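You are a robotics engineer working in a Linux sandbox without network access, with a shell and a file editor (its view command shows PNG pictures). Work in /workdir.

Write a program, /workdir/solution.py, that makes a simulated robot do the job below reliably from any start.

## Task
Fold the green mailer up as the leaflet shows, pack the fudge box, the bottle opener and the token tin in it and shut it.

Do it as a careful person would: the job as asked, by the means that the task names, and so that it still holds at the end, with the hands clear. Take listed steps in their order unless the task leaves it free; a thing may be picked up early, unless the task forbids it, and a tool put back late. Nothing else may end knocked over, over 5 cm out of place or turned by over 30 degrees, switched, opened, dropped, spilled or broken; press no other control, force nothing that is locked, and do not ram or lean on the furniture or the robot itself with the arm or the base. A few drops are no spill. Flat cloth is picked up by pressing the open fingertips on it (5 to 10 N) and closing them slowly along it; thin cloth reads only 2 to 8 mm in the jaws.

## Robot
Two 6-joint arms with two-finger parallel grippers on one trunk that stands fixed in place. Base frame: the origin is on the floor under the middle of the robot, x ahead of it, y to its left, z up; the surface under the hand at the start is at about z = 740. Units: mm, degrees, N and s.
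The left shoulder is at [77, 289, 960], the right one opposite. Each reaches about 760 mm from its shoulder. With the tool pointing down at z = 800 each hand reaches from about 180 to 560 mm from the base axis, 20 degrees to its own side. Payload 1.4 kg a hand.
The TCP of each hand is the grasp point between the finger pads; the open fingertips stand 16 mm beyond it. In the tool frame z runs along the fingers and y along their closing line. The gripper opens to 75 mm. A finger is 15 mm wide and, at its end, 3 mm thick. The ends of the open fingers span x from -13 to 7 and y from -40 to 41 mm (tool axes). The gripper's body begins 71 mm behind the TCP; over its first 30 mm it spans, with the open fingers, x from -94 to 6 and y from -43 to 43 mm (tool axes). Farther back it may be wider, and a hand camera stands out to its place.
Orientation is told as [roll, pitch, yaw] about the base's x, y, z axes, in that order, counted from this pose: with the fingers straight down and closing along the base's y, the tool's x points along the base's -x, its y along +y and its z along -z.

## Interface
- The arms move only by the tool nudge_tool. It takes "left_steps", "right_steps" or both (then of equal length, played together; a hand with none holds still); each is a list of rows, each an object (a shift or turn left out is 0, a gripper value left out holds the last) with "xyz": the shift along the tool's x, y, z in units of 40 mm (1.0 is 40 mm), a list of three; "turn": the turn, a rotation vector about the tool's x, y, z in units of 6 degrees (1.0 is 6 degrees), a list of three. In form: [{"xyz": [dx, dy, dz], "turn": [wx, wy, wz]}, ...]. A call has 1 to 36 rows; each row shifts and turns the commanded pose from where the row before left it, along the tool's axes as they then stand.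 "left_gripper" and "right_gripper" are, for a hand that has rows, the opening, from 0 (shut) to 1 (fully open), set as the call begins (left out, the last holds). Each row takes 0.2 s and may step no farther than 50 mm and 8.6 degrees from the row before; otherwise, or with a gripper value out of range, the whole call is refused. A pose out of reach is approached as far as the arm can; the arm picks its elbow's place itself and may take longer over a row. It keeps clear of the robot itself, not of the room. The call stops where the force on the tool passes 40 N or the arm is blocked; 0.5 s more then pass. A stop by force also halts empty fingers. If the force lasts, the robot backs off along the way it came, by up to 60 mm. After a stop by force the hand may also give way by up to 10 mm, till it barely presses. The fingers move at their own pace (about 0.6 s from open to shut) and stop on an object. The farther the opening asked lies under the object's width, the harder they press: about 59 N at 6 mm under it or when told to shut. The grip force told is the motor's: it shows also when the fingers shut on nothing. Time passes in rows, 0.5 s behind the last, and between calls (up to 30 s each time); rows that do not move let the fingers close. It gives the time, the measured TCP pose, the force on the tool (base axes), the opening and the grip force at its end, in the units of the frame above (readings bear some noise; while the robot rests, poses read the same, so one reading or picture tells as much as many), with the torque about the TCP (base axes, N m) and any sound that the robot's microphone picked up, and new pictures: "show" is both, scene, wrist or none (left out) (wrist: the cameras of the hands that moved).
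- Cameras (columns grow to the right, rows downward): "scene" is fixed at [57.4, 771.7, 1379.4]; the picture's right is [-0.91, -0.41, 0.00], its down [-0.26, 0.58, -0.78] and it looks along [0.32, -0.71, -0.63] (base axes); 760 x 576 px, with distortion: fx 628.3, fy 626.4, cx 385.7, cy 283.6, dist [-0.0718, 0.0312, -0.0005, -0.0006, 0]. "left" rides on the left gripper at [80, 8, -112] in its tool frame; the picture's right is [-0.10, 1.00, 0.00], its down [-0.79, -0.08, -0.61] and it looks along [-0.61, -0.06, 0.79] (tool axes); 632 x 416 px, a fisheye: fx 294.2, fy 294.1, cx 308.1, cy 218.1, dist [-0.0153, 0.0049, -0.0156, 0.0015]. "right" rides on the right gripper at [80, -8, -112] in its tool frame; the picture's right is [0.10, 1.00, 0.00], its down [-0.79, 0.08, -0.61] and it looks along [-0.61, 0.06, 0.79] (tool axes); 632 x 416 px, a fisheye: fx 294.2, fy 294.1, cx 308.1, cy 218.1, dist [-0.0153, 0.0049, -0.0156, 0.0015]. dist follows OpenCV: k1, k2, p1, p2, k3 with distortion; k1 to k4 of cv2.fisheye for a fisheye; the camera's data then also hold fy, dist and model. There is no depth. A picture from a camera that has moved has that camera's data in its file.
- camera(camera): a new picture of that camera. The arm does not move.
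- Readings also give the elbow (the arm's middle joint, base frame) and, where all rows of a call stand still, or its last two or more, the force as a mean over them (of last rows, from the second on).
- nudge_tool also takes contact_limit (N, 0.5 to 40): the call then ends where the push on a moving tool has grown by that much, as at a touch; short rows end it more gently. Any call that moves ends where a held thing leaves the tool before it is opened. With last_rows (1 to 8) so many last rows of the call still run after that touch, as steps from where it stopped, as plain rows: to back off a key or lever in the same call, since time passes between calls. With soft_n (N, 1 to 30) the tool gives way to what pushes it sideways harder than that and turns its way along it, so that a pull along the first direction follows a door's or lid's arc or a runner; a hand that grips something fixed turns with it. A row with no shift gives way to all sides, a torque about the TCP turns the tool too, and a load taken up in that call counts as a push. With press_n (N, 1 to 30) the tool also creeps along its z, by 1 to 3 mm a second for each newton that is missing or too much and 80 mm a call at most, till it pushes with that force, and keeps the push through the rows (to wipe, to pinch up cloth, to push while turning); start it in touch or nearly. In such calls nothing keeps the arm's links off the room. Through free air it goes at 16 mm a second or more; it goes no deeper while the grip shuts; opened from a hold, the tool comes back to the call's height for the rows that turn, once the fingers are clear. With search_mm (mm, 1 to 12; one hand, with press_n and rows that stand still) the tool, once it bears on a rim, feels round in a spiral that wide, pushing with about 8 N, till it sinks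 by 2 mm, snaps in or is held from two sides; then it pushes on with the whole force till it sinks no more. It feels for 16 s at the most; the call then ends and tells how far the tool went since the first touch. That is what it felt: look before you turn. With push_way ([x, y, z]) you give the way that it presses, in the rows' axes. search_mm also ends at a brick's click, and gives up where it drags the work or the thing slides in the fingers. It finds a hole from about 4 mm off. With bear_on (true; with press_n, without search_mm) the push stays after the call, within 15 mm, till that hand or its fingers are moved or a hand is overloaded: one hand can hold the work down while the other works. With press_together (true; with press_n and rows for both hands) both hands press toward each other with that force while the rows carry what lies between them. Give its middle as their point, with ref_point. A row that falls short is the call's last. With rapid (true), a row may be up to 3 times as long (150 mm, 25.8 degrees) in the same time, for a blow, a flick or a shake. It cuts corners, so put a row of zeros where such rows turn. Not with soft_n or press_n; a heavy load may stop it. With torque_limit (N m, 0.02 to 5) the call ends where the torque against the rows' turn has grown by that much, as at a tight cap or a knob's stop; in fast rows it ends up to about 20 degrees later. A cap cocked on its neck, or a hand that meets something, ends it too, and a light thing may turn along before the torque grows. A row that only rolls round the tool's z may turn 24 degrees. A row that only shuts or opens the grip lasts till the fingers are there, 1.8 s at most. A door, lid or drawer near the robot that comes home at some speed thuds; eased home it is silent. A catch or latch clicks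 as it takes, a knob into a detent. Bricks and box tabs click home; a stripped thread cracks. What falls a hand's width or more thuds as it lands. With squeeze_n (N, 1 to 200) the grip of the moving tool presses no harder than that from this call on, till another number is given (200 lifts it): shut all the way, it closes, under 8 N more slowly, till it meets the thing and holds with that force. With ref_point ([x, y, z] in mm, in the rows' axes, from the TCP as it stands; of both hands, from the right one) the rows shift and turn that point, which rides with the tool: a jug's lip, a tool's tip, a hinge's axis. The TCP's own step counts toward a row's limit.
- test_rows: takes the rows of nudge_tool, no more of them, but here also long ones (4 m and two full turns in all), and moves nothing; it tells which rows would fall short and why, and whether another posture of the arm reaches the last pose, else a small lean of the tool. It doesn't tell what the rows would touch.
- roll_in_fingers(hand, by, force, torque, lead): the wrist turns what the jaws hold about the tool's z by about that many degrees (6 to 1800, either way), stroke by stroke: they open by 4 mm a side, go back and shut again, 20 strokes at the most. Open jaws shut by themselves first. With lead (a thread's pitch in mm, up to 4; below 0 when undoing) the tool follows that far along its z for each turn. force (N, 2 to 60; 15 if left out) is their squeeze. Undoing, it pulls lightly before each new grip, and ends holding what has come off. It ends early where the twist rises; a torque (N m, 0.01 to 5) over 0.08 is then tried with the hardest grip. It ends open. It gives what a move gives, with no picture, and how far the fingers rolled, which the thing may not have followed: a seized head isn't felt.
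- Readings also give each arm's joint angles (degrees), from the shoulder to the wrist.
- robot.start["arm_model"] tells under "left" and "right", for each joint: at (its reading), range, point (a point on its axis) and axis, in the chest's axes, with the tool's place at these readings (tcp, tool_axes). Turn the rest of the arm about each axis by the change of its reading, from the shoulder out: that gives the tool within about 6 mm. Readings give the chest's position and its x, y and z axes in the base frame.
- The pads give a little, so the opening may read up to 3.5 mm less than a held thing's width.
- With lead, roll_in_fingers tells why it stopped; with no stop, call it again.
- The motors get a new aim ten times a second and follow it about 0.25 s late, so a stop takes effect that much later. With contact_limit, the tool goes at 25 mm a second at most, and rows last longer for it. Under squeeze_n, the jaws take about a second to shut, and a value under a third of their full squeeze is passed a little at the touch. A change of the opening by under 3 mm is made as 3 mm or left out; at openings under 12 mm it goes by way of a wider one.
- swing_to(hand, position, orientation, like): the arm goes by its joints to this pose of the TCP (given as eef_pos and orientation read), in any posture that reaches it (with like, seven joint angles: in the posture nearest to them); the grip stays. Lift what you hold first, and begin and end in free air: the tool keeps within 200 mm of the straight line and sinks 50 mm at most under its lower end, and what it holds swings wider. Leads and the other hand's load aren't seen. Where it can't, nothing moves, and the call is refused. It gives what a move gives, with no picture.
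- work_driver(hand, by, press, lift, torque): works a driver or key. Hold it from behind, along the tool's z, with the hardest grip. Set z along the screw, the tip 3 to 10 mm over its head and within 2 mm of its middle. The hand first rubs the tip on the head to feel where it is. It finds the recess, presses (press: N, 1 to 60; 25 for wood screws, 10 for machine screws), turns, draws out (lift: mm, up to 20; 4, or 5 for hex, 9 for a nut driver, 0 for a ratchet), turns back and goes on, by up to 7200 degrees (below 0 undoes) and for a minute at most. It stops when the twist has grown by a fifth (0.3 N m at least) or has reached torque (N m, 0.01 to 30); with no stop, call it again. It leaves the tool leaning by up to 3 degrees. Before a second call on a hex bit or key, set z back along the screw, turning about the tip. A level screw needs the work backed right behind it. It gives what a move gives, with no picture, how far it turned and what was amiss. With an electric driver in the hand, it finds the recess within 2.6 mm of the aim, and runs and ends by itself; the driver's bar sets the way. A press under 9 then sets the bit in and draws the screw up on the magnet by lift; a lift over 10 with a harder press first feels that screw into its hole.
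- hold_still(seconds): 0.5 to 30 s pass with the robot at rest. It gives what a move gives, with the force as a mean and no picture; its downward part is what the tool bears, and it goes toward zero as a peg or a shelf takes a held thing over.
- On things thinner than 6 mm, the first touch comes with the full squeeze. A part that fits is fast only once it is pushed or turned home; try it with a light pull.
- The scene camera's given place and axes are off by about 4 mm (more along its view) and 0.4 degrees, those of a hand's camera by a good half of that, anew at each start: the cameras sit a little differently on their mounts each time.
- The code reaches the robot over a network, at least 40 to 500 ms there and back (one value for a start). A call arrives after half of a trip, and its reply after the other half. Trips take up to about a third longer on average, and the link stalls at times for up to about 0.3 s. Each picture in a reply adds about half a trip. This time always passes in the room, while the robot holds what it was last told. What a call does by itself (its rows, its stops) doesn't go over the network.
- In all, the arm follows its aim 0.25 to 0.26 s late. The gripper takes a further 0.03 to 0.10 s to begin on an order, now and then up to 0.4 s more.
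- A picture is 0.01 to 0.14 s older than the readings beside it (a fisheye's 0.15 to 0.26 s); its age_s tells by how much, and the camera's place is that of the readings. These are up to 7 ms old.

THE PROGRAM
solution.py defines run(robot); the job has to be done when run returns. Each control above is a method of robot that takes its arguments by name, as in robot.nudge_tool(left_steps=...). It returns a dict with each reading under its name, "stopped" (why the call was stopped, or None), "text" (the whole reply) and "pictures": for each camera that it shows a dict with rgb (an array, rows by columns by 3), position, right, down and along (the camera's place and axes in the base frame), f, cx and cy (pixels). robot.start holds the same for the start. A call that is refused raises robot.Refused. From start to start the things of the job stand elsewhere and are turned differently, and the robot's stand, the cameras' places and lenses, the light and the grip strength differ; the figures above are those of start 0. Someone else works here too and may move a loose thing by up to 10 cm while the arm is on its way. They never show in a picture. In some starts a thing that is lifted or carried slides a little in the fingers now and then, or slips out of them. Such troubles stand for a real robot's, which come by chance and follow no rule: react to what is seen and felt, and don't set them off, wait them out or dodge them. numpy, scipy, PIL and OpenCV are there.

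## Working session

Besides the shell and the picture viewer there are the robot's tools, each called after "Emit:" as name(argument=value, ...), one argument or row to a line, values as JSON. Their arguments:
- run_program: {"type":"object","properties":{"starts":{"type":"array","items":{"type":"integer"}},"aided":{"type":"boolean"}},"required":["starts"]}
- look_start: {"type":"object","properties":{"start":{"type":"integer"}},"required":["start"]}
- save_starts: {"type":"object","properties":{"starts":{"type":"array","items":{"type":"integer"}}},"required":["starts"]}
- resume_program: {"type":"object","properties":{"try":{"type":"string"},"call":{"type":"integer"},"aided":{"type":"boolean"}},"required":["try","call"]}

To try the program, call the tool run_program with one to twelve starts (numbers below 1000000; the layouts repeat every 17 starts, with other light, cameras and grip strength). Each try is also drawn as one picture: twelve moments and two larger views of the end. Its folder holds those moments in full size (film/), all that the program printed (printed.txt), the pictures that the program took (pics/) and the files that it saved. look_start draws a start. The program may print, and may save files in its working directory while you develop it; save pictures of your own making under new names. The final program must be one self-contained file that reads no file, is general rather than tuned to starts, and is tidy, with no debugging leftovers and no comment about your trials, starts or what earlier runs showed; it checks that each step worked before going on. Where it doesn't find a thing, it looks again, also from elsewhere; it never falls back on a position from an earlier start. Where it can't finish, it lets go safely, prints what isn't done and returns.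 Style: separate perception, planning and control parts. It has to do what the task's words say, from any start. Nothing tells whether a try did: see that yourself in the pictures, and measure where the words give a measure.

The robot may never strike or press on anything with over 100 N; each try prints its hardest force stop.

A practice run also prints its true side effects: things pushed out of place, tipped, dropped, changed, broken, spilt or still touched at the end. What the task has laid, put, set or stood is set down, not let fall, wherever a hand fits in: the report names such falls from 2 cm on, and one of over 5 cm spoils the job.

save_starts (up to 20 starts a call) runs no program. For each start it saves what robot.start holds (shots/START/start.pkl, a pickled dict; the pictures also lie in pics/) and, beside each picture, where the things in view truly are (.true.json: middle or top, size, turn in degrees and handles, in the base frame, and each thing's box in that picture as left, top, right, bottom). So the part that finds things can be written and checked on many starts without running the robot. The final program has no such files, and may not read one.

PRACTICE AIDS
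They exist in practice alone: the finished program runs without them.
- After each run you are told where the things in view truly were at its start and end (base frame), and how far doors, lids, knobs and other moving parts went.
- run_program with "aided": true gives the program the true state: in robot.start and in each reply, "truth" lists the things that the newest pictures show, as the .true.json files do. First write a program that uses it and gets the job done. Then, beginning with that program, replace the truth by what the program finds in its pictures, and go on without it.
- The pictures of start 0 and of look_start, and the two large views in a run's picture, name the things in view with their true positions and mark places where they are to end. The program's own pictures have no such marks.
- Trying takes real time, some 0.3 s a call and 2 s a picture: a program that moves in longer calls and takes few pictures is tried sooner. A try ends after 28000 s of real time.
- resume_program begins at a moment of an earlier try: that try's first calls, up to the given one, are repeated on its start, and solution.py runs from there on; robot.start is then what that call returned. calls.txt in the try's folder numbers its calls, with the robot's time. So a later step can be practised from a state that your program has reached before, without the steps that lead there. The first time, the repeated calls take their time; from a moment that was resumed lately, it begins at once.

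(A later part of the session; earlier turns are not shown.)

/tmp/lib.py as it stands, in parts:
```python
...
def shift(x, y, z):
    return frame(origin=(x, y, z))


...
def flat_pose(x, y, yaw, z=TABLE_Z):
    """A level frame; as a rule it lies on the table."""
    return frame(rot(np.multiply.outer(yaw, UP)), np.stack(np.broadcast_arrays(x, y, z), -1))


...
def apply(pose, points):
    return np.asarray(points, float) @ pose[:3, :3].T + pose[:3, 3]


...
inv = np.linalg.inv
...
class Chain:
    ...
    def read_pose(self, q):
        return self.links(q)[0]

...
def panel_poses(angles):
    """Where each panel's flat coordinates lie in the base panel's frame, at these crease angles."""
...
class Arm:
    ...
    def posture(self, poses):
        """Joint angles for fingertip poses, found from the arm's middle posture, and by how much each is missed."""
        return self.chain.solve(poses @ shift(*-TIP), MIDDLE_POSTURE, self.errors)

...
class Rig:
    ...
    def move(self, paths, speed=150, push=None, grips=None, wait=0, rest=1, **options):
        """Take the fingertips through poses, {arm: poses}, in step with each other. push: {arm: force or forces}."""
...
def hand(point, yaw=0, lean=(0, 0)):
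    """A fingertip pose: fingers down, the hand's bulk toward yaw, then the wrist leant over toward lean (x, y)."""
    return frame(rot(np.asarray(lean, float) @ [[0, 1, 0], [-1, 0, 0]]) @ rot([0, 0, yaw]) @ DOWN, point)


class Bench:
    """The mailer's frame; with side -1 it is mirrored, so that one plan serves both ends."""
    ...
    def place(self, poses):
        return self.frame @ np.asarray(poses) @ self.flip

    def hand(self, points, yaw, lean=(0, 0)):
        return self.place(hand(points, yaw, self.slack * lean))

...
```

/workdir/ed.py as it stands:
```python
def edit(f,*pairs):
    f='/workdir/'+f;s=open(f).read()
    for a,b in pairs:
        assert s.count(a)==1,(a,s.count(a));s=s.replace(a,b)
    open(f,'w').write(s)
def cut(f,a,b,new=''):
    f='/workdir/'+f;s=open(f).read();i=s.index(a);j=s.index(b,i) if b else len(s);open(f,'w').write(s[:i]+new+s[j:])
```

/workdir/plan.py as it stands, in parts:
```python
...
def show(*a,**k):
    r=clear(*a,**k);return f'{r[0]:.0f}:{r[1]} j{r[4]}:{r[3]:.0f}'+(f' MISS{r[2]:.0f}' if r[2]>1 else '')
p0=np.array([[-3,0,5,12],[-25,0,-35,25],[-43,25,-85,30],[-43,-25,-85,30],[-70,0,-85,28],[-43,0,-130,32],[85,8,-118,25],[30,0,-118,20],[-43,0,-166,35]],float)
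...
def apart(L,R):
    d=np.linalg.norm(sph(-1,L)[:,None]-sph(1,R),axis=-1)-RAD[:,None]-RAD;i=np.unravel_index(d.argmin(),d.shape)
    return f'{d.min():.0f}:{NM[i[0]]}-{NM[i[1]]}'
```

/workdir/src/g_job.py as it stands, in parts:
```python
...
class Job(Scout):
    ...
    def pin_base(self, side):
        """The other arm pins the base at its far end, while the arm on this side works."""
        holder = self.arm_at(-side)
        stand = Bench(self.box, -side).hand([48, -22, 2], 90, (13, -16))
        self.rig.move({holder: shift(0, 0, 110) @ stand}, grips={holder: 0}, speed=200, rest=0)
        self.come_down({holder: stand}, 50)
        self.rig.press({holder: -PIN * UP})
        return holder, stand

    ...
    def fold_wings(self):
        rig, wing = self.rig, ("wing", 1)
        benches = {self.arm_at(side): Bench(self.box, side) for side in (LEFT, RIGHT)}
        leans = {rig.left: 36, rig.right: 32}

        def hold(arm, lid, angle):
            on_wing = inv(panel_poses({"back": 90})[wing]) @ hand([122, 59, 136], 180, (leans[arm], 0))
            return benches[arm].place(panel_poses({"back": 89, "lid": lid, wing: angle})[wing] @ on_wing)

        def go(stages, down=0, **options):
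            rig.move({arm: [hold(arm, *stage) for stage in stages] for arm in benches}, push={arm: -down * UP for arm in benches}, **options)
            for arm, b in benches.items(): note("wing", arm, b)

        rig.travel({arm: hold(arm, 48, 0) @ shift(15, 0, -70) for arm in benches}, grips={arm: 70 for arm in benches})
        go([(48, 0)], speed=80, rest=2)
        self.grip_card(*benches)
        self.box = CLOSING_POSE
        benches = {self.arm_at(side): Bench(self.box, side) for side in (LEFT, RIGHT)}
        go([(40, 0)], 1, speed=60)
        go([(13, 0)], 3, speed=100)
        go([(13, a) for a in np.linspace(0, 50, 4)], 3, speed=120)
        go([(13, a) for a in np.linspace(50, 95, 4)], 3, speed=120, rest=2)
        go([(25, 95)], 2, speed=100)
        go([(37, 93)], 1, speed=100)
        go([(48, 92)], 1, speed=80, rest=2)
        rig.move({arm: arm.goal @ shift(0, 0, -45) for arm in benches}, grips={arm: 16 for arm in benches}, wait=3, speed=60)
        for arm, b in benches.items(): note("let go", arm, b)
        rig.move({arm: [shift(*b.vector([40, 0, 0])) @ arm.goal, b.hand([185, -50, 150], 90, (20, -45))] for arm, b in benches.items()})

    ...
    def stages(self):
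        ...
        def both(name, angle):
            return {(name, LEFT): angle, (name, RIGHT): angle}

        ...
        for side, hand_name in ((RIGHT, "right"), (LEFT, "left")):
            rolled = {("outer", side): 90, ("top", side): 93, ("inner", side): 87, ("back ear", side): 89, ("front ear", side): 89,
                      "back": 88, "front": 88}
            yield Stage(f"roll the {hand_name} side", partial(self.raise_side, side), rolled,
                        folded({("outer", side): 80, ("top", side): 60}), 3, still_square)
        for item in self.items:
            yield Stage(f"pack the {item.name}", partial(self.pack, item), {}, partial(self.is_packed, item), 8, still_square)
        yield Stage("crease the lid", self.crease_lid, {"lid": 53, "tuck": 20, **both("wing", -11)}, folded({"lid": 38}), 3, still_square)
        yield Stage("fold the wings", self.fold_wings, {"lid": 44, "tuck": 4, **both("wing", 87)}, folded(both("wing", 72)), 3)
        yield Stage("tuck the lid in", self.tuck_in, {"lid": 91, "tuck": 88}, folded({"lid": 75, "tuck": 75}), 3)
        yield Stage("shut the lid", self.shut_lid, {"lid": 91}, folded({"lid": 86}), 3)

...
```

```bash
cd /workdir; ./lg2 041 "M,lid,tuck,wing" | sed -n '/== crease_lid/,/== tuck_in/p'; grep -n "def fold_wings" -A32 runs/041_start16/solution.py | head -50; cat hull.py
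```

```text
== crease_lid 725.5
736.7 creasing [25.8 84.8 225] lag [-0.8 -0.7 -2.6] w 0 F [1 7] lid=-9 tuck flap=18.7
738.5 creasing [26.1 31 214.8] lag [-1.1 -4.3 -2] w 0 F [0 7] lid=4.7 tuck flap=22.9
740.4 creasing [23.1 9.4 174.5] lag [1.9 -12.5 -9] w 0 F [1 7] lid=23.6 tuck flap=23.3
742 creasing [20.1 -22 137.6] lag [4.9 4.3 -10.3] w 0 F [1 5] L lid wing=-2.4 M=[407 -3 741 -87 0] lid=52.2 tuck flap=22.9
743.6 creasing [21.6 -35.2 103.5] lag [3.4 10.1 -4.2] w 0 F [0 4] L lid wing=-14.3 M=[410 -3 741 -86 0] R lid wing=-12.9 lid=71.3
745.1 creasing [20.7 -28 73] lag [4.3 -1.5 1.3] w 0 F [0 6] M=[413 -3 741 -85 0] R lid wing=-24.5 lid=87.3 tuck flap=22.2
750.9 held R lid wing=-24.7 lid=87.4 tuck flap=20.4
755.8 located L lid wing=-11.3 M=[413 -3 742 -85 0] R lid wing=-11.3 lid=53.5 tuck flap=20.3
== fold_wings 755.8
765 wing [122.1 8.6 111.8] lag [-0.1 -0.9 1.4] w 69.6 F [4 5] 
765 wing [123.4 7.1 109.1] lag [-1.4 0.6 4.1] w 70.3 F [4 5] 
768.5 wing [122.1 14.3 117] lag [-0.1 0.7 3] w 2 F [5 6] M=[429 -1 742 -90 0] lid=38.8
768.5 wing [125.9 15.4 116.8] lag [-3.9 -0.4 3.2] w 2 F [5 6] 
770.8 wing [122.7 47.6 130.4] lag [-0.7 -2.4 4] w 2 F [6 6] M=[430 0 745 -90 3] lid=16.5
770.8 wing [125.9 48.8 128.3] lag [-3.9 -3.6 6.1] w 2 F [6 6] 
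773.7 wing [112.3 20.1 125.4] lag [-2.8 -1.1 3.5] w 2 F [6 4] L lid wing=53 M=[426 6 743 -93 1] R lid wing=44.5 lid=14.2 tuck flap=17.8
773.7 wing [108.9 13.1 123.5] lag [0.6 5.9 5.4] w 2.3 F [6 4] 
776.5 wing [85.3 10.7 124.6] lag [-1.3 0.4 2.6] w 2 F [6 6] L lid wing=92.6 M=[432 0 741 -88 0] R lid wing=96.5 lid=12.3 tuck flap=-5.7
776.5 wing [82.8 14.1 122.1] lag [1.2 -3 5.1] w 2 F [6 6] 
778.3 wing [84.2 -2.8 114.3] lag [-0.2 1.9 1.3] w 2 F [7 5] L lid wing=93.7 M=[428 0 742 -90 0] R lid wing=95.1 lid=22.8 tuck flap=-5.8
778.3 wing [83 -2.3 112.1] lag [0.9 1.4 3.5] w 2 F [7 5] 
780.2 wing [83.8 -12.6 98.5] lag [1.4 1 0.8] w 2 F [6 2] L lid wing=92 M=[428 -1 742 -90 0] R lid wing=93.6 lid=37.4
780.2 wing [84.9 -11.1 97.3] lag [0.2 -0.5 2] w 2 F [6 2] 
782.4 let go [84.4 -39 110.1] lag [-0.1 -1.4 -2.6] w 15.8 F [6 6] L lid wing=85.5 M=[422 0 741 -91 0] R lid wing=84.3 lid=32.7 tuck flap=3.7
782.4 let go [85 -37.2 110.7] lag [-0.7 -2.6 -1.2] w 15.8 F [6 6] 
784.6 located L lid wing=85.3 M=[420 -10 741 -87 0] R lid wing=84 lid=32.4 tuck flap=3.9
== tuck_in 784.6
1176:    def fold_wings(self):
1177-        rig, wing = self.rig, ("wing", 1)
1178-        benches = {self.arm_at(side): Bench(self.box, side) for side in (LEFT, RIGHT)}
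1179-        leans = {rig.left: 36, rig.right: 32}
1180-
1181-        def hold(arm, lid, angle):
1182-            on_wing = inv(panel_poses({"back": 90})[wing]) @ hand([122, 59, 136], 180, (leans[arm], 0))
1183-            return benches[arm].place(panel_poses({"back": 89, "lid": lid, wing: angle})[wing] @ on_wing)
1184-
1185-        def go(stages, down=0, **options):
1186-            rig.move({arm: [hold(arm, *stage) for stage in stages] for arm in benches}, push={arm: -down * UP for arm in benches}, **options)
1187-            for arm, b in benches.items(): note("wing", arm, b)
1188-
1189-        rig.travel({arm: hold(arm, 48, 0) @ shift(15, 0, -70) for arm in benches}, grips={arm: 70 for arm in benches})
1190-        go([(48, 0)], speed=80, rest=2)
1191-        rig.grip({arm: 0 for arm in benches})
1192-        self.box = flat_pose(430, 0, -90)
1193-        benches = {self.arm_at(side): Bench(self.box, side) for side in (LEFT, RIGHT)}
1194-        go([(40, 0)], 1, speed=60)
1195-        go([(13, 0)], 3, speed=100)
1196-        go([(13, a) for a in np.linspace(0, 50, 4)], 3, speed=120)
1197-        go([(13, a) for a in np.linspace(50, 95, 4)], 3, speed=120, rest=2)
1198-        go([(25, 95)], 2, speed=100)
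1199-        go([(39, 93)], 1, speed=100, rest=2)
1200-        self.angles.update({"lid": 40, ("wing", 1): 88, ("wing", -1): 88})
1201-        rig.move({arm: arm.goal @ shift(0, 0, -30) for arm in benches}, grips={arm: 16 for arm in benches}, wait=3, speed=60)
1202-        for arm, b in benches.items(): note("let go", arm, b)
1203-        rig.move({arm: [shift(*b.vector([40, 0, 0])) @ arm.goal, b.hand([185, -50, 150], 90, (20, -45))] for arm, b in benches.items()})
1204-        self.locate()
1205-
1206-    def tuck_in(self):
1207-        rig, worker, stop, bench = self.rig, self.arm_at(LEFT), self.arm_at(RIGHT), Bench(self.box)
1208-        stand = bench.hand([-10, 67, 42], 192, (43, 9))
import numpy as np
def box(x,y,z,st=7):
    g=np.stack(np.meshgrid(*[np.linspace(a,b,max(2,int((b-a)/st)+1)) for a,b in(x,y,z)],indexing='ij'),-1)
    m=np.ones(g.shape[:3],bool);m[1:-1,1:-1,1:-1]=False;return g[m]
def ball(c,r,n=60):
    i=np.arange(n)+.5;p=np.arccos(1-2*i/n);t=np.pi*(1+5**.5)*i
    return np.array(c)+r*np.c_[np.cos(t)*np.sin(p),np.sin(t)*np.sin(p),np.cos(p)]
def hull(w,side=1):
    """points in the tool frame, names"""
    P={}
    f=[]
    for z in np.arange(16,-72,-5.):
        x0=np.interp(-z,[-16,10,35,55,71],[-13,-27,-52,-88,-90]);t=np.interp(-z,[-16,44,71],[3,22,22])
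        for s in(-1,1):
            for x in np.linspace(x0,7,max(2,int((7-x0)/7))):
                f+=[[x,s*w/2,z],[x,s*min(w/2+t,max(43,w/2+3)),z]]
    f=np.array(f);P['tip']=f[f[:,2]>-15];P['finger']=f[f[:,2]<=-15]
    P['body']=box((-94,6),(-43,43),(-101,-71))
    P['motor']=np.array([[-43+33*np.cos(a),33*np.sin(a),z] for a in np.arange(0,6.28,.25) for z in np.arange(-101,-200,-8)])
    P['cam']=np.vstack([ball((88,8*side,-120),24),box((-10,80),(-6,6),(-135,-120))])
    return P
```

```bash
cd /workdir; ./mk -16 0 99 nodry; cat > /tmp/w.py <<'E'
import sys;sys.path.insert(0,'/workdir')
from plan import *
wing=("wing",1)
def hold(box,side,lean,lid,angle,at=(122,59,136)):
    on_wing = inv(panel_poses({"back": 90})[wing]) @ hand(at, 180, (lean, 0))
    return Bench(box,side).place(panel_poses({"back": 89, "lid": lid, wing: angle})[wing] @ on_wing)
def stand(side,pose):
    a=ARM[side];q,m=a.posture(pose);tool=a.chain.read_pose(q)
    c=apply(tool,p0[:,:3]*[1,-side,1]);d=np.linalg.norm(np.maximum(0,np.maximum(c-[163,440,855],[-200,-440,815]-c)),axis=-1)-p0[:,3]
    marg=np.minimum(q-a.chain.limits[:,0],a.chain.limits[:,1]-q)
    return f'm{m:.0f} j{marg.argmin()+1}:{marg.min():.0f} st{d.min():.0f}'
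for X in (430,445):
  box=flat_pose(X,0,-90)
  for side in (-1,1):
    for lean in (32,36,40):
        print(X,side,lean,' | '.join(f'{l}: '+stand(side,hold(box,side,lean,l,a)) for l,a in((48,0),(13,0),(13,95),(37,93),(43,92),(48,92))),'|| back',stand(side,hold(box,side,lean,43,92)@shift(0,0,-30)),stand(side,hold(box,side,lean,43,92)@shift(0,0,-45)))
for l in (37,43,48): print(l,[apart(hold(box,-1,36,l,92),hold(box,1,32,l,92))],apart(hold(box,-1,36,13,95),hold(box,1,32,13,95)))
print(hold(box,1,32,43,92).round(2))
E
python3 /tmp/w.py
```

```text
430 -1 32 48: m0 j3:28 st155 | 13: m0 j6:47 st263 | 13: m0 j3:59 st111 | 37: m0 j3:32 st78 | 43: m0 j4:26 st81 | 48: m0 j4:10 st61 || back m0 j3:23 st50 m0 j3:22 st35
430 -1 36 48: m0 j3:27 st155 | 13: m0 j6:46 st263 | 13: m0 j3:55 st105 | 37: m0 j3:29 st81 | 43: m0 j4:15 st69 | 48: m16 j4:2 st48 || back m0 j4:17 st52 m0 j4:18 st42
430 -1 40 48: m0 j3:26 st156 | 13: m0 j6:45 st263 | 13: m0 j3:52 st101 | 37: m0 j4:24 st83 | 43: m0 j4:3 st58 | 48: m70 j4:2 st31 || back m0 j4:3 st38 m0 j4:4 st30
430 1 32 48: m0 j3:28 st155 | 13: m0 j6:47 st263 | 13: m0 j3:59 st111 | 37: m0 j3:32 st78 | 43: m0 j4:26 st81 | 48: m0 j4:10 st61 || back m0 j3:23 st50 m0 j3:22 st35
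430 1 36 48: m0 j3:27 st155 | 13: m0 j6:46 st263 | 13: m0 j3:55 st105 | 37: m0 j3:29 st81 | 43: m0 j4:15 st69 | 48: m16 j4:2 st48 || back m0 j4:17 st52 m0 j4:19 st42
430 1 40 48: m0 j3:26 st156 | 13: m0 j6:45 st263 | 13: m0 j3:52 st101 | 37: m0 j4:24 st83 | 43: m0 j4:3 st58 | 48: m70 j4:2 st31 || back m0 j4:3 st38 m0 j4:4 st30
445 -1 32 48: m0 j3:31 st166 | 13: m0 j6:47 st277 | 13: m0 j5:61 st125 | 37: m0 j3:34 st93 | 43: m0 j4:27 st93 | 48: m0 j4:11 st74 || back m0 j3:25 st65 m0 j3:24 st50
445 -1 36 48: m0 j3:30 st167 | 13: m0 j6:45 st277 | 13: m0 j3:58 st120 | 37: m0 j3:32 st96 | 43: m0 j4:16 st82 | 48: m11 j4:2 st63 || back m0 j4:17 st62 m0 j4:18 st55
445 -1 40 48: m0 j3:30 st168 | 13: m0 j6:44 st276 | 13: m0 j3:54 st116 | 37: m0 j4:24 st95 | 43: m0 j4:4 st71 | 48: m62 j4:2 st47 || back m0 j4:4 st49 m0 j4:4 st39
445 1 32 48: m0 j3:31 st166 | 13: m0 j6:47 st277 | 13: m0 j5:61 st125 | 37: m0 j3:34 st93 | 43: m0 j4:27 st93 | 48: m0 j4:11 st74 || back m0 j3:25 st65 m0 j3:24 st50
445 1 36 48: m0 j3:30 st167 | 13: m0 j6:45 st277 | 13: m0 j3:58 st120 | 37: m0 j3:32 st96 | 43: m0 j4:16 st82 | 48: m10 j4:2 st63 || back m0 j4:17 st62 m0 j4:18 st55
445 1 40 48: m0 j3:30 st168 | 13: m0 j6:44 st276 | 13: m0 j3:54 st116 | 37: m0 j4:24 st95 | 43: m0 j4:4 st71 | 48: m62 j4:2 st47 || back m0 j4:4 st49 m0 j4:4 st39
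37 ['55:j5m-j5m'] 26:j5m-j5m
43 ['59:bodyB-bodyB'] 26:j5m-j5m
48 ['61:bodyB-bodyB'] 26:j5m-j5m
[[ -0.   0.   1. 431.]
 [  0.   1.  -0. -86.]
 [ -1.   0.  -0. 834.]
 [  0.   0.   0.   1.]]
```

```bash
cd /workdir; cat >> /tmp/w.py <<'E'
print('---')
box=flat_pose(430,0,-90)
for L,R in ((36,32),(34,30),(33,29),(32,28),(30,30),(34,26),(32,24),(30,26)):
    print(L,R,[apart(hold(box,-1,L,l,a),hold(box,1,R,l,a)) for l,a in ((13,0),(13,50),(13,75),(13,95),(25,95),(43,92))], show(-1,hold(box,-1,L,43,92),box,{'back':89,'lid':43,('wing',1):92,('wing',-1):92},names=('lid','tuck'),w=16), show(1,hold(box,1,R,13,95),box,{'back':89,'lid':13,'tuck':20,('wing',1):95,('wing',-1):95},names=('lid','tuck'),w=2), show(1,hold(box,1,R,48,0),box,{'back':89,'lid':48,'tuck':20},names=('lid','tuck'),w=70))
E
python3 /tmp/w.py | sed -n '/---/,$p'
```

```text
---
36 32 ['184:bodyC-bodyC', '146:bodyB-bodyB', '93:bodyB-bodyB', '23:j5m-j5m', '28:j5m-j5m', '59:bodyB-bodyB'] 8:finger-tuck j4:15 0:finger-tuck j3:59 23:finger-tuck j3:28
34 30 ['175:bodyC-bodyC', '141:bodyB-bodyB', '91:bodyB-bodyB', '24:j5m-j5m', '27:j5m-j5m', '59:bodyB-bodyB'] 6:finger-tuck j4:21 3:finger-tuck j3:62 21:finger-tuck j3:28
33 29 ['171:bodyC-bodyC', '139:bodyB-bodyB', '90:bodyB-bodyB', '24:j5m-j5m', '27:j5m-j5m', '58:j5m-j5m'] 5:finger-tuck j4:24 1:finger-tuck j3:63 20:finger-tuck j3:29
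32 28 ['167:bodyC-bodyC', '136:bodyB-bodyB', '89:bodyB-bodyB', '25:j5m-j5m', '27:j5m-j5m', '56:j5m-j5m'] 3:finger-tuck j4:26 0:finger-tuck j5:63 20:finger-tuck j3:29
30 30 ['167:bodyC-bodyC', '136:bodyB-bodyB', '89:bodyB-bodyB', '24:j5m-j5m', '26:j5m-j5m', '55:j5m-j5m'] 0:finger-tuck j3:28 3:finger-tuck j3:62 21:finger-tuck j3:28
34 26 ['167:bodyC-bodyC', '136:bodyB-bodyB', '90:bodyB-bodyB', '28:j5m-j5m', '31:j5m-j5m', '59:j5m-j5m'] 6:finger-tuck j4:21 0:finger-tuck j5:65 18:finger-tuck j3:30
32 24 ['158:bodyC-bodyC', '132:bodyB-bodyB', '88:bodyB-bodyB', '29:j5m-j5m', '31:j5m-j5m', '56:j5m-j5m'] 3:finger-tuck j4:26 1:finger-tuck j4:66 17:finger-tuck j3:30
30 26 ['158:bodyC-bodyC', '131:bodyB-bodyB', '87:bodyB-bodyB', '25:j5m-j5m', '28:j5m-j5m', '53:j5m-j5m'] 0:finger-tuck j3:28 0:finger-tuck j5:65 18:finger-tuck j3:30
```

```bash
cd /workdir; python3 - <<'E'
from ed import *
edit('src/g_job.py',
('leans = {rig.left: 36, rig.right: 32}','leans = {rig.left: 34, rig.right: 29}'),
('''        go([(37, 93)], 1, speed=100)
        go([(48, 92)], 1, speed=80, rest=2)
        rig.move({arm: arm.goal @ shift(0, 0, -45) for arm in benches}''','''        go([(43, 92)], 1, speed=90, rest=2)
        rig.move({arm: arm.goal @ shift(0, 0, -36) for arm in benches}'''),
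('{"lid": 44, "tuck": 4, **both("wing", 87)}','{"lid": 39, "tuck": 4, **both("wing", 87)}'))
E
./mk -16 0 99 | cut -c1-200
```

```text
done 810
dry ok 385 calls 811 s
turn_square:move({arm: way}, speed=120, rest=2) => right lid:cam=0 tuck:cam=4 ('wing', -1):cam=1
pin_base:come_down({holder: stand}, 50) => right tuck:j5m=7 | right tuck:j5m=6
pin_base:press({holder: -PIN * UP}) => right tuck:j5m=6
fold_ears:sweep(worker, [shift(*bench.vector(v)) @ start f => left ('wing', -1):cam=9 | right tuck:j5m=6
fold_ears:steer({worker: [pose(a) for a in angles], holder => right tuck:j5m=6 | left ('wing', -1):body=6 | right ('wing', 1):body=6
fold_ears:sweep(worker, back + [shift(*bench.vector([55, - => right tuck:j5m=6
fold_ears:lift(holder, by=110) => right tuck:j5m=2
put_in:move({arm: box @ shift(0, 0, -1) @ place @ grip} => left lid:finger=9 | right lid:finger=8
put_in:move({arm: box @ above @ grip}, grips={arm: arm. => left lid:finger=6 | right lid:finger=7
crease_lid:move({arm: pose(*stage)}, push={arm: -max(0, sta => right tuck:finger=5 | right tuck:finger=0
go:move({arm: [hold(arm, *stage) for stage in stage => left lid:finger=1 tuck:finger=0 ('wing', -1):finger=8 | right lid:finger=1 tuck:finger=0 ('wing', 1):finger=8 | left lid:finger=1 
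fold_wings:move({arm: arm.goal @ shift(0, 0, -36) for arm i => left tuck:finger=0 | right lid:finger=8 tuck:finger=0
tuck_in:move({stop: [shift(*bench.vector([x, 12, 0])) @  => right lid:finger=9
tuck_in:move({stop: stand, worker: by_tip(lid, tuck)}, s => right lid:finger=1
tuck_in:move({worker: [by_tip(a, 10) for a in (lid / 2 + => left tuck:finger=5
tuck_in:move({worker: by_edge(lid, tuck)}, speed=40) => left tuck:finger=9
push_tuck:steer({worker: [hold(*stage[:2]) for stage in st => left tuck:finger=0 | right lid:finger=0 | left tuck:finger=1 | left tuck:finger=4 | left lid:finger=8 tuck:finger=0 | left lid:fin
tuck_in:move({worker: [by_edge(48, a) for a in (85, 70,  => left tuck:body=0 | right lid:finger=0
tuck_in:move({worker: astride(lid, tuck - 16), stop: ben => right lid:finger=0
tuck_in:move({worker: [shift(0, 0, z) @ worker.goal for  => left lid:finger=0 tuck:finger=0 | right lid:finger=0 ('wing', 1):finger=9
```

```bash
cd /workdir; python3 - <<'E'
from ed import *
edit('src/g_job.py',('hand([48, -22, 2], 90, (13, -16))','hand([48, -22, 2], 90, (13, -19))'))
E
./mk -16 0 99 | cut -c1-200 | head -8; ./dryall 1 4 8 9 | grep -E "^##|stand|fail|dry ok|leaflet"
```

```text
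done 810
dry ok 385 calls 811 s
turn_square:move({arm: way}, speed=120, rest=2) => right lid:cam=0 tuck:cam=4 ('wing', -1):cam=1
fold_ears:sweep(worker, [shift(*bench.vector(v)) @ start f => left ('wing', -1):cam=9
fold_ears:steer({worker: [pose(a) for a in angles], holder => left ('wing', -1):body=6 | right ('wing', 1):body=6
put_in:move({arm: box @ shift(0, 0, -1) @ place @ grip} => left lid:finger=9 | right lid:finger=8
put_in:move({arm: box @ above @ grip}, grips={arm: arm. => left lid:finger=6 | right lid:finger=7
crease_lid:move({arm: pose(*stage)}, push={arm: -max(0, sta => right tuck:finger=5 | right tuck:finger=0
## 1 opener [350, -420] ;fudge [422, 492] ;tin [434, -384] ; turns 2
dry ok 380 calls 806 s
tuck_in:move({stop: stand, worker: by_tip(lid, tuck)}, s => right lid:finger=1
## 4 opener [458, -420] ;fudge [374, 492] ;tin [338, -384] ; turns 1
tuck_in:move({stop: stand, worker: by_tip(lid, tuck)}, s => right lid:finger=1
## 8 fudge [374, 492] ;tin [338, -384] ; turns 1
tuck_in:move({stop: stand, worker: by_tip(lid, tuck)}, s => right lid:finger=1
## 9 opener [458, -432] ;tin [374, -384] ;fudge [434, 492] ; turns 3
tuck_in:move({stop: stand, worker: by_tip(lid, tuck)}, s => right lid:finger=1
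```

Emit:
run_program(
  starts=[52,55,59,60],
  aided=true,
)

```text
start 52: the program ran to its end; ended at 282 s after 166 calls; force stops 0; side effects: none; picture: runs/049_start52/film.png
truly, at the start (base frame, mm): green mailer middle [428.0, 87.0, 741.0], turned -89.0 degrees; fudge box middle [593.0, 320.0, 748.0], turned -144.0 degrees; green mailer inside top [432.0, 87.0, 743.0], turned -89.0 degrees; bottle opener middle [352.0, -376.0, 748.0], turned 141.0 degrees; token tin middle [316.0, -199.0, 748.0], turned 134.0 degrees; green mailer front wall middle [338.0, 85.0, 741.0], turned to 0.0 degrees (shut 90.0, open 0.0); green mailer left front ear middle [336.0, 206.0, 741.0], turned to -0.0 degrees (shut 90.0, open 0.0); green mailer right front ear middle [341.0, -36.0, 741.0], turned to -0.0 degrees (shut 90.0, open 0.0); green mailer right inner wall middle [432.0, -112.0, 741.0], turned to 0.0 degrees (shut 90.0, open 0.0); green mailer right wall top middle [431.0, -78.0, 741.0], turned to 0.0 degrees (shut 90.0, open 0.0); green mailer left outer wall middle [425.0, 217.0, 741.0], turned to -0.0 degrees (shut 90.0, open 0.0); green mailer right outer wall middle [430.0, -43.0, 741.0], turned to -0.0 degrees (shut 90.0, open 0.0); green mailer left wall top middle [425.0, 252.0, 741.0], turned to 0.0 degrees (shut 90.0, open 0.0); green mailer left inner wall middle [424.0, 286.0, 741.0], turned to 0.0 degrees (shut 90.0, open 0.0); green mailer back wall middle [518.0, 89.0, 741.0], turned to -0.0 degrees (shut 90.0, open 0.0); green mailer left back ear middle [515.0, 210.0, 741.0], turned to 0.0 degrees (shut 90.0, open 0.0)
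truly, at the end (base frame, mm): green mailer middle [432.0, 0.0, 742.0], turned -3.0 degrees; fudge box middle [424.0, 494.0, 748.0], turned -138.0 degrees; green mailer inside top [433.0, 4.0, 743.0], turned -3.0 degrees; bottle opener middle [352.0, -376.0, 748.0], turned 141.0 degrees; token tin middle [472.0, -387.0, 748.0], turned 134.0 degrees; green mailer tuck flap middle [447.0, 262.0, 752.0], turned to 22.7 degrees (shut 90.0, open 0.0); green mailer left lid wing middle [333.0, 186.0, 742.0], turned to 0.2 degrees (shut 90.0, open 0.0); green mailer lid middle [443.0, 180.0, 742.0], turned to -0.0 degrees (shut 90.0, open 0.0); green mailer front wall middle [427.0, -88.0, 752.0], turned to 19.4 degrees (shut 90.0, open 0.0); green mailer left front ear middle [306.0, -80.0, 752.0], turned to 0.2 degrees (shut 90.0, open 0.0); green mailer left back ear middle [317.0, 96.0, 742.0], turned to 0.2 degrees (shut 90.0, open 0.0); green mailer back wall middle [438.0, 91.0, 742.0], turned to -0.0 degrees (shut 90.0, open 0.0); green mailer right lid wing middle [553.0, 174.0, 742.0], turned to 0.2 degrees (shut 90.0, open 0.0); green mailer right front ear middle [548.0, -94.0, 752.0], turned to 0.1 degrees (shut 90.0, open 0.0); green mailer left outer wall middle [303.0, 8.0, 742.0], turned to 0.0 degrees (shut 90.0, open 0.0); green mailer right back ear middle [559.0, 82.0, 742.0], turned to 0.2 degrees (shut 90.0, open 0.0)
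truly, parts that move: green mailer front wall turns from 90 (shut) to 0 (open) degrees: 0 at the start, 0 to 48.8 on the way, 19.4 at the end; green mailer left front ear turns from 90 (shut) to 0 (open) degrees: -0 at the start, -0 to 0.2 on the way, 0.2 at the end; green mailer right front ear turns from 90 (shut) to 0 (open) degrees: -0 at the start, -0 to 0.1 on the way, 0.1 at the end; green mailer right inner wall turns from 90 (shut) to 0 (open) degrees: 0 at the start, 0 to 0 on the way, 0 at the end; green mailer right wall top turns from 90 (shut) to 0 (open) degrees: 0 at the start, 0 to 0 on the way, 0 at the end; green mailer left outer wall turns from 90 (shut) to 0 (open) degrees: -0 at the start, -0 to 0.1 on the way, 0 at the end; green mailer right outer wall turns from 90 (shut) to 0 (open) degrees: -0 at the start, -0 to 0.1 on the way, -0 at the end; green mailer left wall top turns from 90 (shut) to 0 (open) degrees: 0 at the start, -0.3 to 0 on the way, -0.2 at the end
failed 04 raise the back wall it did not work to raise the back wall

start 55: the program ran to its end; ended at 499 s after 292 calls; force stops 0; side effects: none; picture: runs/049_start55/film.png
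truly, at the start (base frame, mm): green mailer middle [391.0, -108.0, 741.0], turned 26.0 degrees; fudge box middle [374.0, 326.0, 748.0], turned -40.0 degrees; green mailer inside top [389.0, -104.0, 743.0], turned 26.0 degrees; bottle opener middle [487.0, -338.0, 748.0], turned -63.0 degrees; token tin middle [236.0, -382.0, 748.0], turned 33.0 degrees; green mailer lid middle [312.0, 54.0, 741.0], turned to -0.0 degrees (shut 90.0, open 0.0); green mailer left lid wing middle [213.0, 6.0, 741.0], turned to 0.0 degrees (shut 90.0, open 0.0); green mailer tuck flap middle [275.0, 130.0, 741.0], turned to -0.0 degrees (shut 90.0, open 0.0); green mailer back wall middle [351.0, -26.0, 741.0], turned to -0.0 degrees (shut 90.0, open 0.0); green mailer left back ear middle [243.0, -80.0, 741.0], turned to 0.0 degrees (shut 90.0, open 0.0); green mailer left front ear middle [321.0, -241.0, 741.0], turned to -0.0 degrees (shut 90.0, open 0.0); green mailer right lid wing middle [411.0, 103.0, 741.0], turned to 0.0 degrees (shut 90.0, open 0.0); green mailer left wall top middle [243.0, -180.0, 741.0], turned to 0.0 degrees (shut 90.0, open 0.0); green mailer left outer wall middle [274.0, -164.0, 741.0], turned to -0.0 degrees (shut 90.0, open 0.0); green mailer left inner wall middle [212.0, -195.0, 741.0], turned to 0.0 degrees (shut 90.0, open 0.0); green mailer right back ear middle [461.0, 26.0, 741.0], turned to 0.0 degrees (shut 90.0, open 0.0)
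truly, at the end (base frame, mm): green mailer middle [424.0, 0.0, 741.0], turned -90.0 degrees; fudge box middle [365.0, 490.0, 748.0], turned -40.0 degrees; green mailer inside top [428.0, 0.0, 743.0], turned -90.0 degrees; bottle opener middle [462.0, -426.0, 748.0], turned -64.0 degrees; token tin middle [236.0, -382.0, 748.0], turned 33.0 degrees; green mailer left lid wing middle [498.0, 110.0, 862.0], turned to 0.1 degrees (shut 90.0, open 0.0); green mailer right lid wing middle [497.0, -111.0, 862.0], turned to 0.2 degrees (shut 90.0, open 0.0); green mailer left front ear middle [386.0, 101.0, 776.0], turned to 77.1 degrees (shut 90.0, open 0.0); green mailer right front ear middle [385.0, -100.0, 776.0], turned to 78.4 degrees (shut 90.0, open 0.0); green mailer right inner wall middle [423.0, -199.0, 742.0], turned to -0.0 degrees (shut 90.0, open 0.0); green mailer left inner wall middle [425.0, 199.0, 742.0], turned to -0.0 degrees (shut 90.0, open 0.0); green mailer left wall top middle [425.0, 165.0, 742.0], turned to -0.0 degrees (shut 90.0, open 0.0); green mailer right wall top middle [424.0, -165.0, 742.0], turned to -0.1 degrees (shut 90.0, open 0.0); green mailer left back ear middle [462.0, 100.0, 774.0], turned to 77.6 degrees (shut 90.0, open 0.0); green mailer left outer wall middle [425.0, 130.0, 742.0], turned to 0.3 degrees (shut 90.0, open 0.0); green mailer right outer wall middle [424.0, -130.0, 742.0], turned to 0.2 degrees (shut 90.0, open 0.0)
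truly, parts that move: green mailer lid turns from 90 (shut) to 0 (open) degrees: -0 at the start, -23.7 to 63.2 on the way, -1.4 at the end; green mailer left lid wing turns from 90 (shut) to 0 (open) degrees: 0 at the start, 0 to 0.1 on the way, 0.1 at the end; green mailer tuck flap turns from 90 (shut) to 0 (open) degrees: -0 at the start, -0 to 52.9 on the way, 17.3 at the end; green mailer back wall turns from 90 (shut) to 0 (open) degrees: -0 at the start, -0.1 to 161.2 on the way, 83.8 at the end; green mailer left back ear turns from 90 (shut) to 0 (open) degrees: 0 at the start, -78.2 to 137.1 on the way, 77.6 at the end; green mailer left front ear turns from 90 (shut) to 0 (open) degrees: -0 at the start, -43.3 to 136.2 on the way, 77.1 at the end; green mailer right lid wing turns from 90 (shut) to 0 (open) degrees: 0 at the start, 0 to 0.2 on the way, 0.2 at the end; green mailer left wall top turns from 90 (shut) to 0 (open) degrees: 0 at the start, -0.1 to 0 on the way, -0 at the end
failed 08 fold the right ears it did not work to fold the right ears

start 59: the program ran to its end; ended at 328 s after 209 calls; force stops 0; side effects: none; picture: runs/049_start59/film.png
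truly, at the start (base frame, mm): green mailer middle [345.0, 14.0, 741.0], turned 34.0 degrees; fudge box middle [379.0, 346.0, 748.0], turned -140.0 degrees; green mailer inside top [343.0, 17.0, 743.0], turned 34.0 degrees; bottle opener middle [462.0, -395.0, 748.0], turned -26.0 degrees; token tin middle [408.0, -217.0, 748.0], turned -125.0 degrees; green mailer back wall middle [294.0, 89.0, 741.0], turned to -0.0 degrees (shut 90.0, open 0.0); green mailer lid middle [244.0, 162.0, 741.0], turned to -0.0 degrees (shut 90.0, open 0.0); green mailer right back ear middle [395.0, 156.0, 741.0], turned to 0.0 degrees (shut 90.0, open 0.0); green mailer right lid wing middle [335.0, 225.0, 741.0], turned to 0.0 degrees (shut 90.0, open 0.0); green mailer right outer wall middle [452.0, 87.0, 741.0], turned to -0.0 degrees (shut 90.0, open 0.0); green mailer left back ear middle [195.0, 19.0, 741.0], turned to 0.0 degrees (shut 90.0, open 0.0); green mailer left lid wing middle [152.0, 101.0, 741.0], turned to 0.0 degrees (shut 90.0, open 0.0); green mailer right wall top middle [481.0, 107.0, 741.0], turned to 0.0 degrees (shut 90.0, open 0.0); green mailer tuck flap middle [196.0, 233.0, 741.0], turned to -0.0 degrees (shut 90.0, open 0.0); green mailer left front ear middle [295.0, -128.0, 741.0], turned to -0.0 degrees (shut 90.0, open 0.0); green mailer left outer wall middle [237.0, -59.0, 741.0], turned to -0.0 degrees (shut 90.0, open 0.0)
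truly, at the end (base frame, mm): green mailer middle [398.0, 6.0, 742.0], turned 11.0 degrees; fudge box middle [379.0, 485.0, 748.0], turned -141.0 degrees; green mailer inside top [397.0, 9.0, 743.0], turned 11.0 degrees; bottle opener middle [462.0, -395.0, 748.0], turned -26.0 degrees; token tin middle [341.0, -406.0, 748.0], turned -126.0 degrees; green mailer tuck flap middle [345.0, 265.0, 742.0], turned to 0.0 degrees (shut 90.0, open 0.0); green mailer lid middle [362.0, 181.0, 742.0], turned to -0.0 degrees (shut 90.0, open 0.0); green mailer right lid wing middle [470.0, 204.0, 742.0], turned to 0.1 degrees (shut 90.0, open 0.0); green mailer back wall middle [380.0, 94.0, 742.0], turned to 0.0 degrees (shut 90.0, open 0.0); green mailer left lid wing middle [254.0, 160.0, 742.0], turned to 0.3 degrees (shut 90.0, open 0.0); green mailer left front ear middle [297.0, -106.0, 742.0], turned to 0.2 degrees (shut 90.0, open 0.0); green mailer front wall middle [416.0, -83.0, 742.0], turned to -0.0 degrees (shut 90.0, open 0.0); green mailer right back ear middle [499.0, 117.0, 742.0], turned to 0.1 degrees (shut 90.0, open 0.0); green mailer left back ear middle [261.0, 69.0, 742.0], turned to 0.3 degrees (shut 90.0, open 0.0); green mailer left outer wall middle [270.0, -20.0, 742.0], turned to 0.1 degrees (shut 90.0, open 0.0); green mailer right front ear middle [534.0, -58.0, 742.0], turned to 0.2 degrees (shut 90.0, open 0.0)
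truly, parts that move: green mailer back wall turns from 90 (shut) to 0 (open) degrees: -0 at the start, -0.1 to -0 on the way, 0 at the end; green mailer lid turns from 90 (shut) to 0 (open) degrees: -0 at the start, -0 to 0.1 on the way, -0 at the end; green mailer right back ear turns from 90 (shut) to 0 (open) degrees: 0 at the start, 0 to 0.1 on the way, 0.1 at the end; green mailer right lid wing turns from 90 (shut) to 0 (open) degrees: 0 at the start, -0.1 to 0.1 on the way, 0.1 at the end; green mailer right outer wall turns from 90 (shut) to 0 (open) degrees: -0 at the start, -0 to 0.1 on the way, 0 at the end; green mailer left back ear turns from 90 (shut) to 0 (open) degrees: 0 at the start, 0 to 0.3 on the way, 0.3 at the end; green mailer left lid wing turns from 90 (shut) to 0 (open) degrees: 0 at the start, 0 to 0.3 on the way, 0.3 at the end; green mailer right wall top turns from 90 (shut) to 0 (open) degrees: 0 at the start, 0 to 0 on the way, -0 at the end
failed 01 turn the blank it did not work to turn the blank

start 60: the program ran to its end; ended at 847 s after 525 calls; force stops 1, the hardest at 40 N; side effects: none; picture: runs/049_start60/film.png
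truly, at the start (base frame, mm): green mailer middle [465.0, -42.0, 741.0], turned -127.0 degrees; fudge box middle [629.0, 309.0, 748.0], turned -124.0 degrees; green mailer inside top [468.0, -44.0, 743.0], turned -127.0 degrees; bottle opener middle [508.0, -359.0, 748.0], turned 39.0 degrees; token tin middle [377.0, -327.0, 748.0], turned -23.0 degrees; green mailer front wall middle [392.0, 12.0, 741.0], turned to 0.0 degrees (shut 90.0, open 0.0); green mailer right inner wall middle [346.0, -201.0, 741.0], turned to 0.0 degrees (shut 90.0, open 0.0); green mailer right front ear middle [321.0, -86.0, 741.0], turned to -0.0 degrees (shut 90.0, open 0.0); green mailer right wall top middle [367.0, -174.0, 741.0], turned to 0.0 degrees (shut 90.0, open 0.0); green mailer right outer wall middle [387.0, -146.0, 741.0], turned to -0.0 degrees (shut 90.0, open 0.0); green mailer left front ear middle [466.0, 109.0, 741.0], turned to -0.0 degrees (shut 90.0, open 0.0); green mailer right back ear middle [464.0, -192.0, 741.0], turned to 0.0 degrees (shut 90.0, open 0.0); green mailer right lid wing middle [544.0, -238.0, 741.0], turned to 0.0 degrees (shut 90.0, open 0.0); green mailer left outer wall middle [542.0, 63.0, 741.0], turned to -0.0 degrees (shut 90.0, open 0.0); green mailer back wall middle [538.0, -96.0, 741.0], turned to -0.0 degrees (shut 90.0, open 0.0); green mailer left wall top middle [563.0, 91.0, 741.0], turned to 0.0 degrees (shut 90.0, open 0.0)
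truly, at the end (base frame, mm): green mailer middle [419.0, 5.0, 741.0], turned -89.0 degrees; fudge box middle [439.0, 35.0, 751.0], turned 91.0 degrees; green mailer inside top [423.0, 5.0, 743.0], turned -89.0 degrees; bottle opener middle [438.0, -416.0, 748.0], turned 45.0 degrees; token tin middle [379.0, -387.0, 748.0], turned -23.0 degrees; green mailer left lid wing middle [482.0, 117.0, 862.0], turned to 0.1 degrees (shut 90.0, open 0.0); green mailer left wall top middle [417.0, 100.0, 805.0], turned to 81.0 degrees (shut 90.0, open 0.0); green mailer right lid wing middle [487.0, -104.0, 862.0], turned to 0.1 degrees (shut 90.0, open 0.0); green mailer left outer wall middle [417.0, 104.0, 773.0], turned to 89.6 degrees (shut 90.0, open 0.0); green mailer left inner wall middle [417.0, 97.0, 775.0], turned to 98.3 degrees (shut 90.0, open 0.0); green mailer right wall top middle [421.0, -90.0, 805.0], turned to 79.6 degrees (shut 90.0, open 0.0); green mailer tuck flap middle [482.0, 7.0, 946.0], turned to 19.1 degrees (shut 90.0, open 0.0); green mailer lid middle [484.0, 7.0, 862.0], turned to -3.9 degrees (shut 90.0, open 0.0); green mailer right outer wall middle [421.0, -93.0, 773.0], turned to 89.6 degrees (shut 90.0, open 0.0); green mailer right inner wall middle [421.0, -86.0, 775.0], turned to 99.6 degrees (shut 90.0, open 0.0); green mailer front wall middle [360.0, 4.0, 773.0], turned to 89.3 degrees (shut 90.0, open 0.0)
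truly, parts that move: green mailer front wall turns from 90 (shut) to 0 (open) degrees: 0 at the start, -0.1 to 155.2 on the way, 89.3 at the end; green mailer right inner wall turns from 90 (shut) to 0 (open) degrees: 0 at the start, 0 to 112.6 on the way, 99.6 at the end; green mailer right front ear turns from 90 (shut) to 0 (open) degrees: -0 at the start, -48.9 to 138.7 on the way, 89.5 at the end; green mailer right wall top turns from 90 (shut) to 0 (open) degrees: 0 at the start, -0.2 to 85.3 on the way, 79.6 at the end; green mailer right outer wall turns from 90 (shut) to 0 (open) degrees: -0 at the start, -0.1 to 92.2 on the way, 89.6 at the end; green mailer left front ear turns from 90 (shut) to 0 (open) degrees: -0 at the start, -48.9 to 137.5 on the way, 89.5 at the end; green mailer right back ear turns from 90 (shut) to 0 (open) degrees: 0 at the start, -77.1 to 136 on the way, 89.5 at the end; green mailer right lid wing turns from 90 (shut) to 0 (open) degrees: 0 at the start, 0 to 0.1 on the way, 0.1 at the end
failed 12 pack the bottle opener it did not work to pack the bottle opener
```

```bash
cd /workdir; ./lg2 049_start52 "M,front,back,lid,tuck" | sed -n '/== 03/,$p' | cut -c1-220 | head -60
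```

```text
== 03 loosen the tuck 238.4
247.6 landed [1.6 264 4.9] lag [-1.6 -1.1 -3.5] w 74.7 F [13 4] M=[432 -2 741 -3 0]
248.8 gathered [0.8 263.7 4.9] lag [-0.8 -0.9 -3.5] w 65.1 F [13 4] M=[433 0 742 -3 0]
256.5 shut [1.6 263.8 3.6] lag [-1.6 -0 -2.1] w 65 F [28 4] 
258.1 tilted [1.3 257.5 18.7] lag [-1.3 3 -1.8] w 62.2 F [23 3] tuck flap=32.0
260.1 again [0.6 269.5 4.5] lag [-0.6 -0.8 -1.9] w 74.8 F [24 3] tuck flap=9.8
266.5 shut [0.6 263.8 4] lag [-0.6 -0.1 -1.4] w 63.4 F [25 3] tuck flap=9.9
268.6 tilted [0.8 252.8 23.2] lag [-0.8 4 -0.6] w 58.3 F [19 2] tuck flap=54.1
271.4 pinched [2.4 282.6 80.4] lag [-2.4 -0.8 2.2] w 75 F [3 3] M=[432 0 742 -3 0] tuck flap=22.7
fit 0.01 [494 470]
274.5 SEEN [430.5 0.8] -3.3 tuck:21 cpu 0.4
   ERR [0.9 1.7 -0.3] {}
== 04 raise the back wall 274.5
TROUBLE the left hand cannot reach [438. 394. 817.]
fit 0.01 [504 469]
276.6 SEEN [430.7 1] -3.4 back:-1 lid:1 tuck:23 Lbe:-2 Rbe:-0 cpu 0.5
   ERR [1.2 1.9 -0.4] {}
TROUBLE the left hand cannot reach [438. 395. 817.]
fit 0.01 [487 470]
278.9 SEEN [431.1 0.7] -3.4 back:-1 lid:1 tuck:22 Lbe:-2 Rbe:0 cpu 0.6
   ERR [1.5 1.6 -0.4] {}
TROUBLE the left hand cannot reach [439. 394. 817.]
fit 0.01 [501 467]
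281.2 SEEN [430.5 0.8] -3.4 back:-0 lid:-1 tuck:25 Lbe:-3 Rbe:-0 cpu 0.5
   ERR [1 1.6 -0.4] {}
FAILED 04 raise the back wall it did not work to raise the back wall
```

```bash
cd /workdir; ./lg2 049_start59 "M" | sed -n '/SURVEY/,$p' | cut -c1-200 | head -70
```

```text
SURVEY [339.8 18] 34.55 gauge [-5.1 0.7 0.5] {'near': 144 'far': 628 'right': -648 'left': 720.0}
   item err fudge box [-1 -0.1 179.5] z 748 tilt 0
   item err bottle opener [-2.5 -1.1 -2.5] z 748 tilt 0
   item err token tin [0 0.4 124.5] z 748 tilt 0
== 00 clear the space 95.8
aside fudge box [374 492] True
approach fudge box 0.82 [4.5 2.4 0 0 0 0]
   item err fudge box [3.5 2.4 179.5] z 748 tilt 0
108 at item [-8.2 -0.4 4.7] lag [0.1 0.4 0.8] w 74.9 F [2 2] M=[345 14 741 34 0]
110.8 gripped [-8.7 -0.4 3.3] lag [0.7 0.4 2.2] w 47.8 F [3 1] 
STOP stopped in row 3 (left hand): the held thing left the tool; the commanded pose is now the measured one []
TROUBLE stopped in row 3 (left hand): the held thing left the tool; the commanded pose is now the measured one
fit 0 [395 310]
119.7 SEEN [340.2 17.1] 34.6  cpu 0.4
   ERR [0.4 -0.8 0] {}
aside fudge box [374 492] True
approach fudge box 0.82 [11.4 0.4 0 0 0 -2]
   item err fudge box [3.9 1.7 179.5] z 748 tilt 0
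129.6 at item [-6.6 -0.8 6] lag [-1.4 0.8 -0.5] w 74.4 F [2 0] 
132.3 gripped [-7.3 -1.4 4.9] lag [-0.7 1.4 0.6] w 47.5 F [4 1] 
fit 0.01 [396 309]
142.7 SEEN [340 17.6] 34.8  cpu 0.4
   ERR [0.2 -0.4 0.2] {'front': [-3 0] 'Ro': [-3 0]}
aside token tin [338 -396] True
approach token tin 0.84 [-1 0 0 0 0 0]
   item err token tin [-1 0.4 124.5] z 748 tilt 0
152.1 at item [-10.9 -2.4 1.5] lag [7.9 2.4 4] w 74.4 F [6 5] 
154.9 gripped [-9.9 -1.4 1.7] lag [6.9 1.4 3.8] w 51.6 F [6 6] 
fit 0.01 [399 317]
166.1 SEEN [340.4 17.3] 34.4 front:0 cpu 0.4
   ERR [0.6 -0.6 -0.2] {}
== 01 turn the blank 166.1
spot [105 210 2.6]
spot [0 -90 2.6]
175.5 slid [ 3.3 -0.4  0. ] [347.3 248.7 744.7] lag [22.2 -2.9 -2.1] w 0 F [11 14] M=[353 14 741 32 0]
175.5 slid [-0.5  0.2  0. ] [392.9 -72.5 744.8] lag [-3.3 1.2 -2.1] w 0 F [11 14] 
177.4 slid [ 3.1 -0.9  0. ] [431.7 235.6 742.5] lag [-1.7 -3.2 0.1] w 0 F [9 13] M=[356 13 742 30 0]
177.4 slid [-1.5 -1.   0. ] [393.1 -74.8 745] lag [-6.4 -7.7 -2.4] w 0 F [9 13] 
179.2 slid [ 5.  -1.9  0. ] [471.6 216.8 741.6] lag [16.4 -6.9 1] w 0 F [11 14] 
179.2 slid [-2.7 -3.1  0. ] [391.6 -75.6 744.8] lag [-8.6 -14.4 -2.2] w 0 F [11 14] 
180.2 slid [ 5.  -2.5  0. ] [477.1 213.6 742.1] lag [10.9 -3.6 0.5] w 0 F [9 15] M=[356 12 742 30 0]
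180.2 slid [-3.9 -5.   0. ] [391 -77.1 744.8] lag [-8 -12.9 -2.2] w 0 F [9 15] 
181.2 slid [ 5.  -2.3  0. ] [483.4 209 742.3] lag [4.6 1 0.3] w 0 F [10 16] 
181.2 slid [-4.8 -5.   0. ] [389.1 -78.8 743.4] lag [-6.1 -11.1 -0.8] w 0 F [10 16] 
fit 0.01 [428 332]
187.4 SEEN [353.1 13.5] 30.2  cpu 0.7
   ERR [1.3 -1.5 -0.4] {}
spot [90 210 2.6]
spot [0 -90 2.6]
196.8 slid [ 3.  -0.5  0. ] [355.2 240.3 744.8] lag [20.1 -3.2 -2.2] w 0 F [10 15] M=[361 11 742 28 0]
196.8 slid [-1.  0.  0.] [400.4 -75.5 744.9] lag [-6.4 0 -2.3] w 0 F [10 15] 
198.4 slid [ 2.3 -0.8  0. ] [429.5 229.2 742.3] lag [-4.5 -2.2 0.3] w 0 F [10 14] M=[368 10 742 25 0]
198.4 slid [-2.6 -0.7  0. ] [399.8 -79.7 745] lag [-11 -4.4 -2.4] w 0 F [10 14] 
200 slid [ 5.  -2.2  0. ] [449.6 219.4 741.5] lag [23.4 -9.4 1.1] w 0 F [12 15] 
200 slid [-4.9 -2.   0. ] [398.1 -81.1 744.4] lag [-15.1 -8.9 -1.8] w 0 F [12 15] 
201 slid [ 2.6 -0.8  0. ] [489.3 200.6 743.5] lag [-16.3 9.4 -0.9] w 0 F [7 16] 
201 slid [-5.  -3.2  0. ] [396.2 -81.8 743.7] lag [-13.2 -8.2 -1.1] w 0 F [7 16] 
202 slid [-0.1  0.8  0. ] [490.8 199.5 743.2] lag [-17.8 10.5 -0.6] w 0 F [2 16] 
202 slid [-5.  -4.5  0. ] [395.7 -81.6 743.5] lag [-12.7 -8.3 -0.9] w 0 F [2 16] 
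fit 0.01 [457 367]
208.4 SEEN [364.8 12.1] 25.3  cpu 0.6
   ERR [2 -1.1 -0.3] {}
spot [60 240 2.6]
spot [0 -75 2.6]
217.8 slid [ 3.1 -0.2  0. ] [338 256.6 745.1] lag [20.7 -1.5 -2.5] w 0 F [9 13] M=[371 10 742 24 0]
217.8 slid [-1.   0.2  0. ] [399.4 -65 744.6] lag [-6.8 1.3 -2] w 0 F [9 13] 
219.3 slid [ 2.7 -0.5  0. ] [404 251.7 745.4] lag [-2.9 -1.5 -2.7] w 0 F [9 14] M=[374 9 742 22 0]
219.3 slid [-2.6 -0.1  0. ] [398.7 -68 744.9] lag [-10.8 -2.1 -2.3] w 0 F [9 14] 
221 slid [ 2.5 -0.9  0. ] [444.4 242.7 742.4] lag [-1.4 -2.7 0.2] w 0 F [10 15] M=[376 8 742 21 0]
221 slid [-4.8 -0.9  0. ] [397.1 -70.1 745] lag [-14.1 -4.9 -2.4] w 0 F [10 15] 
```

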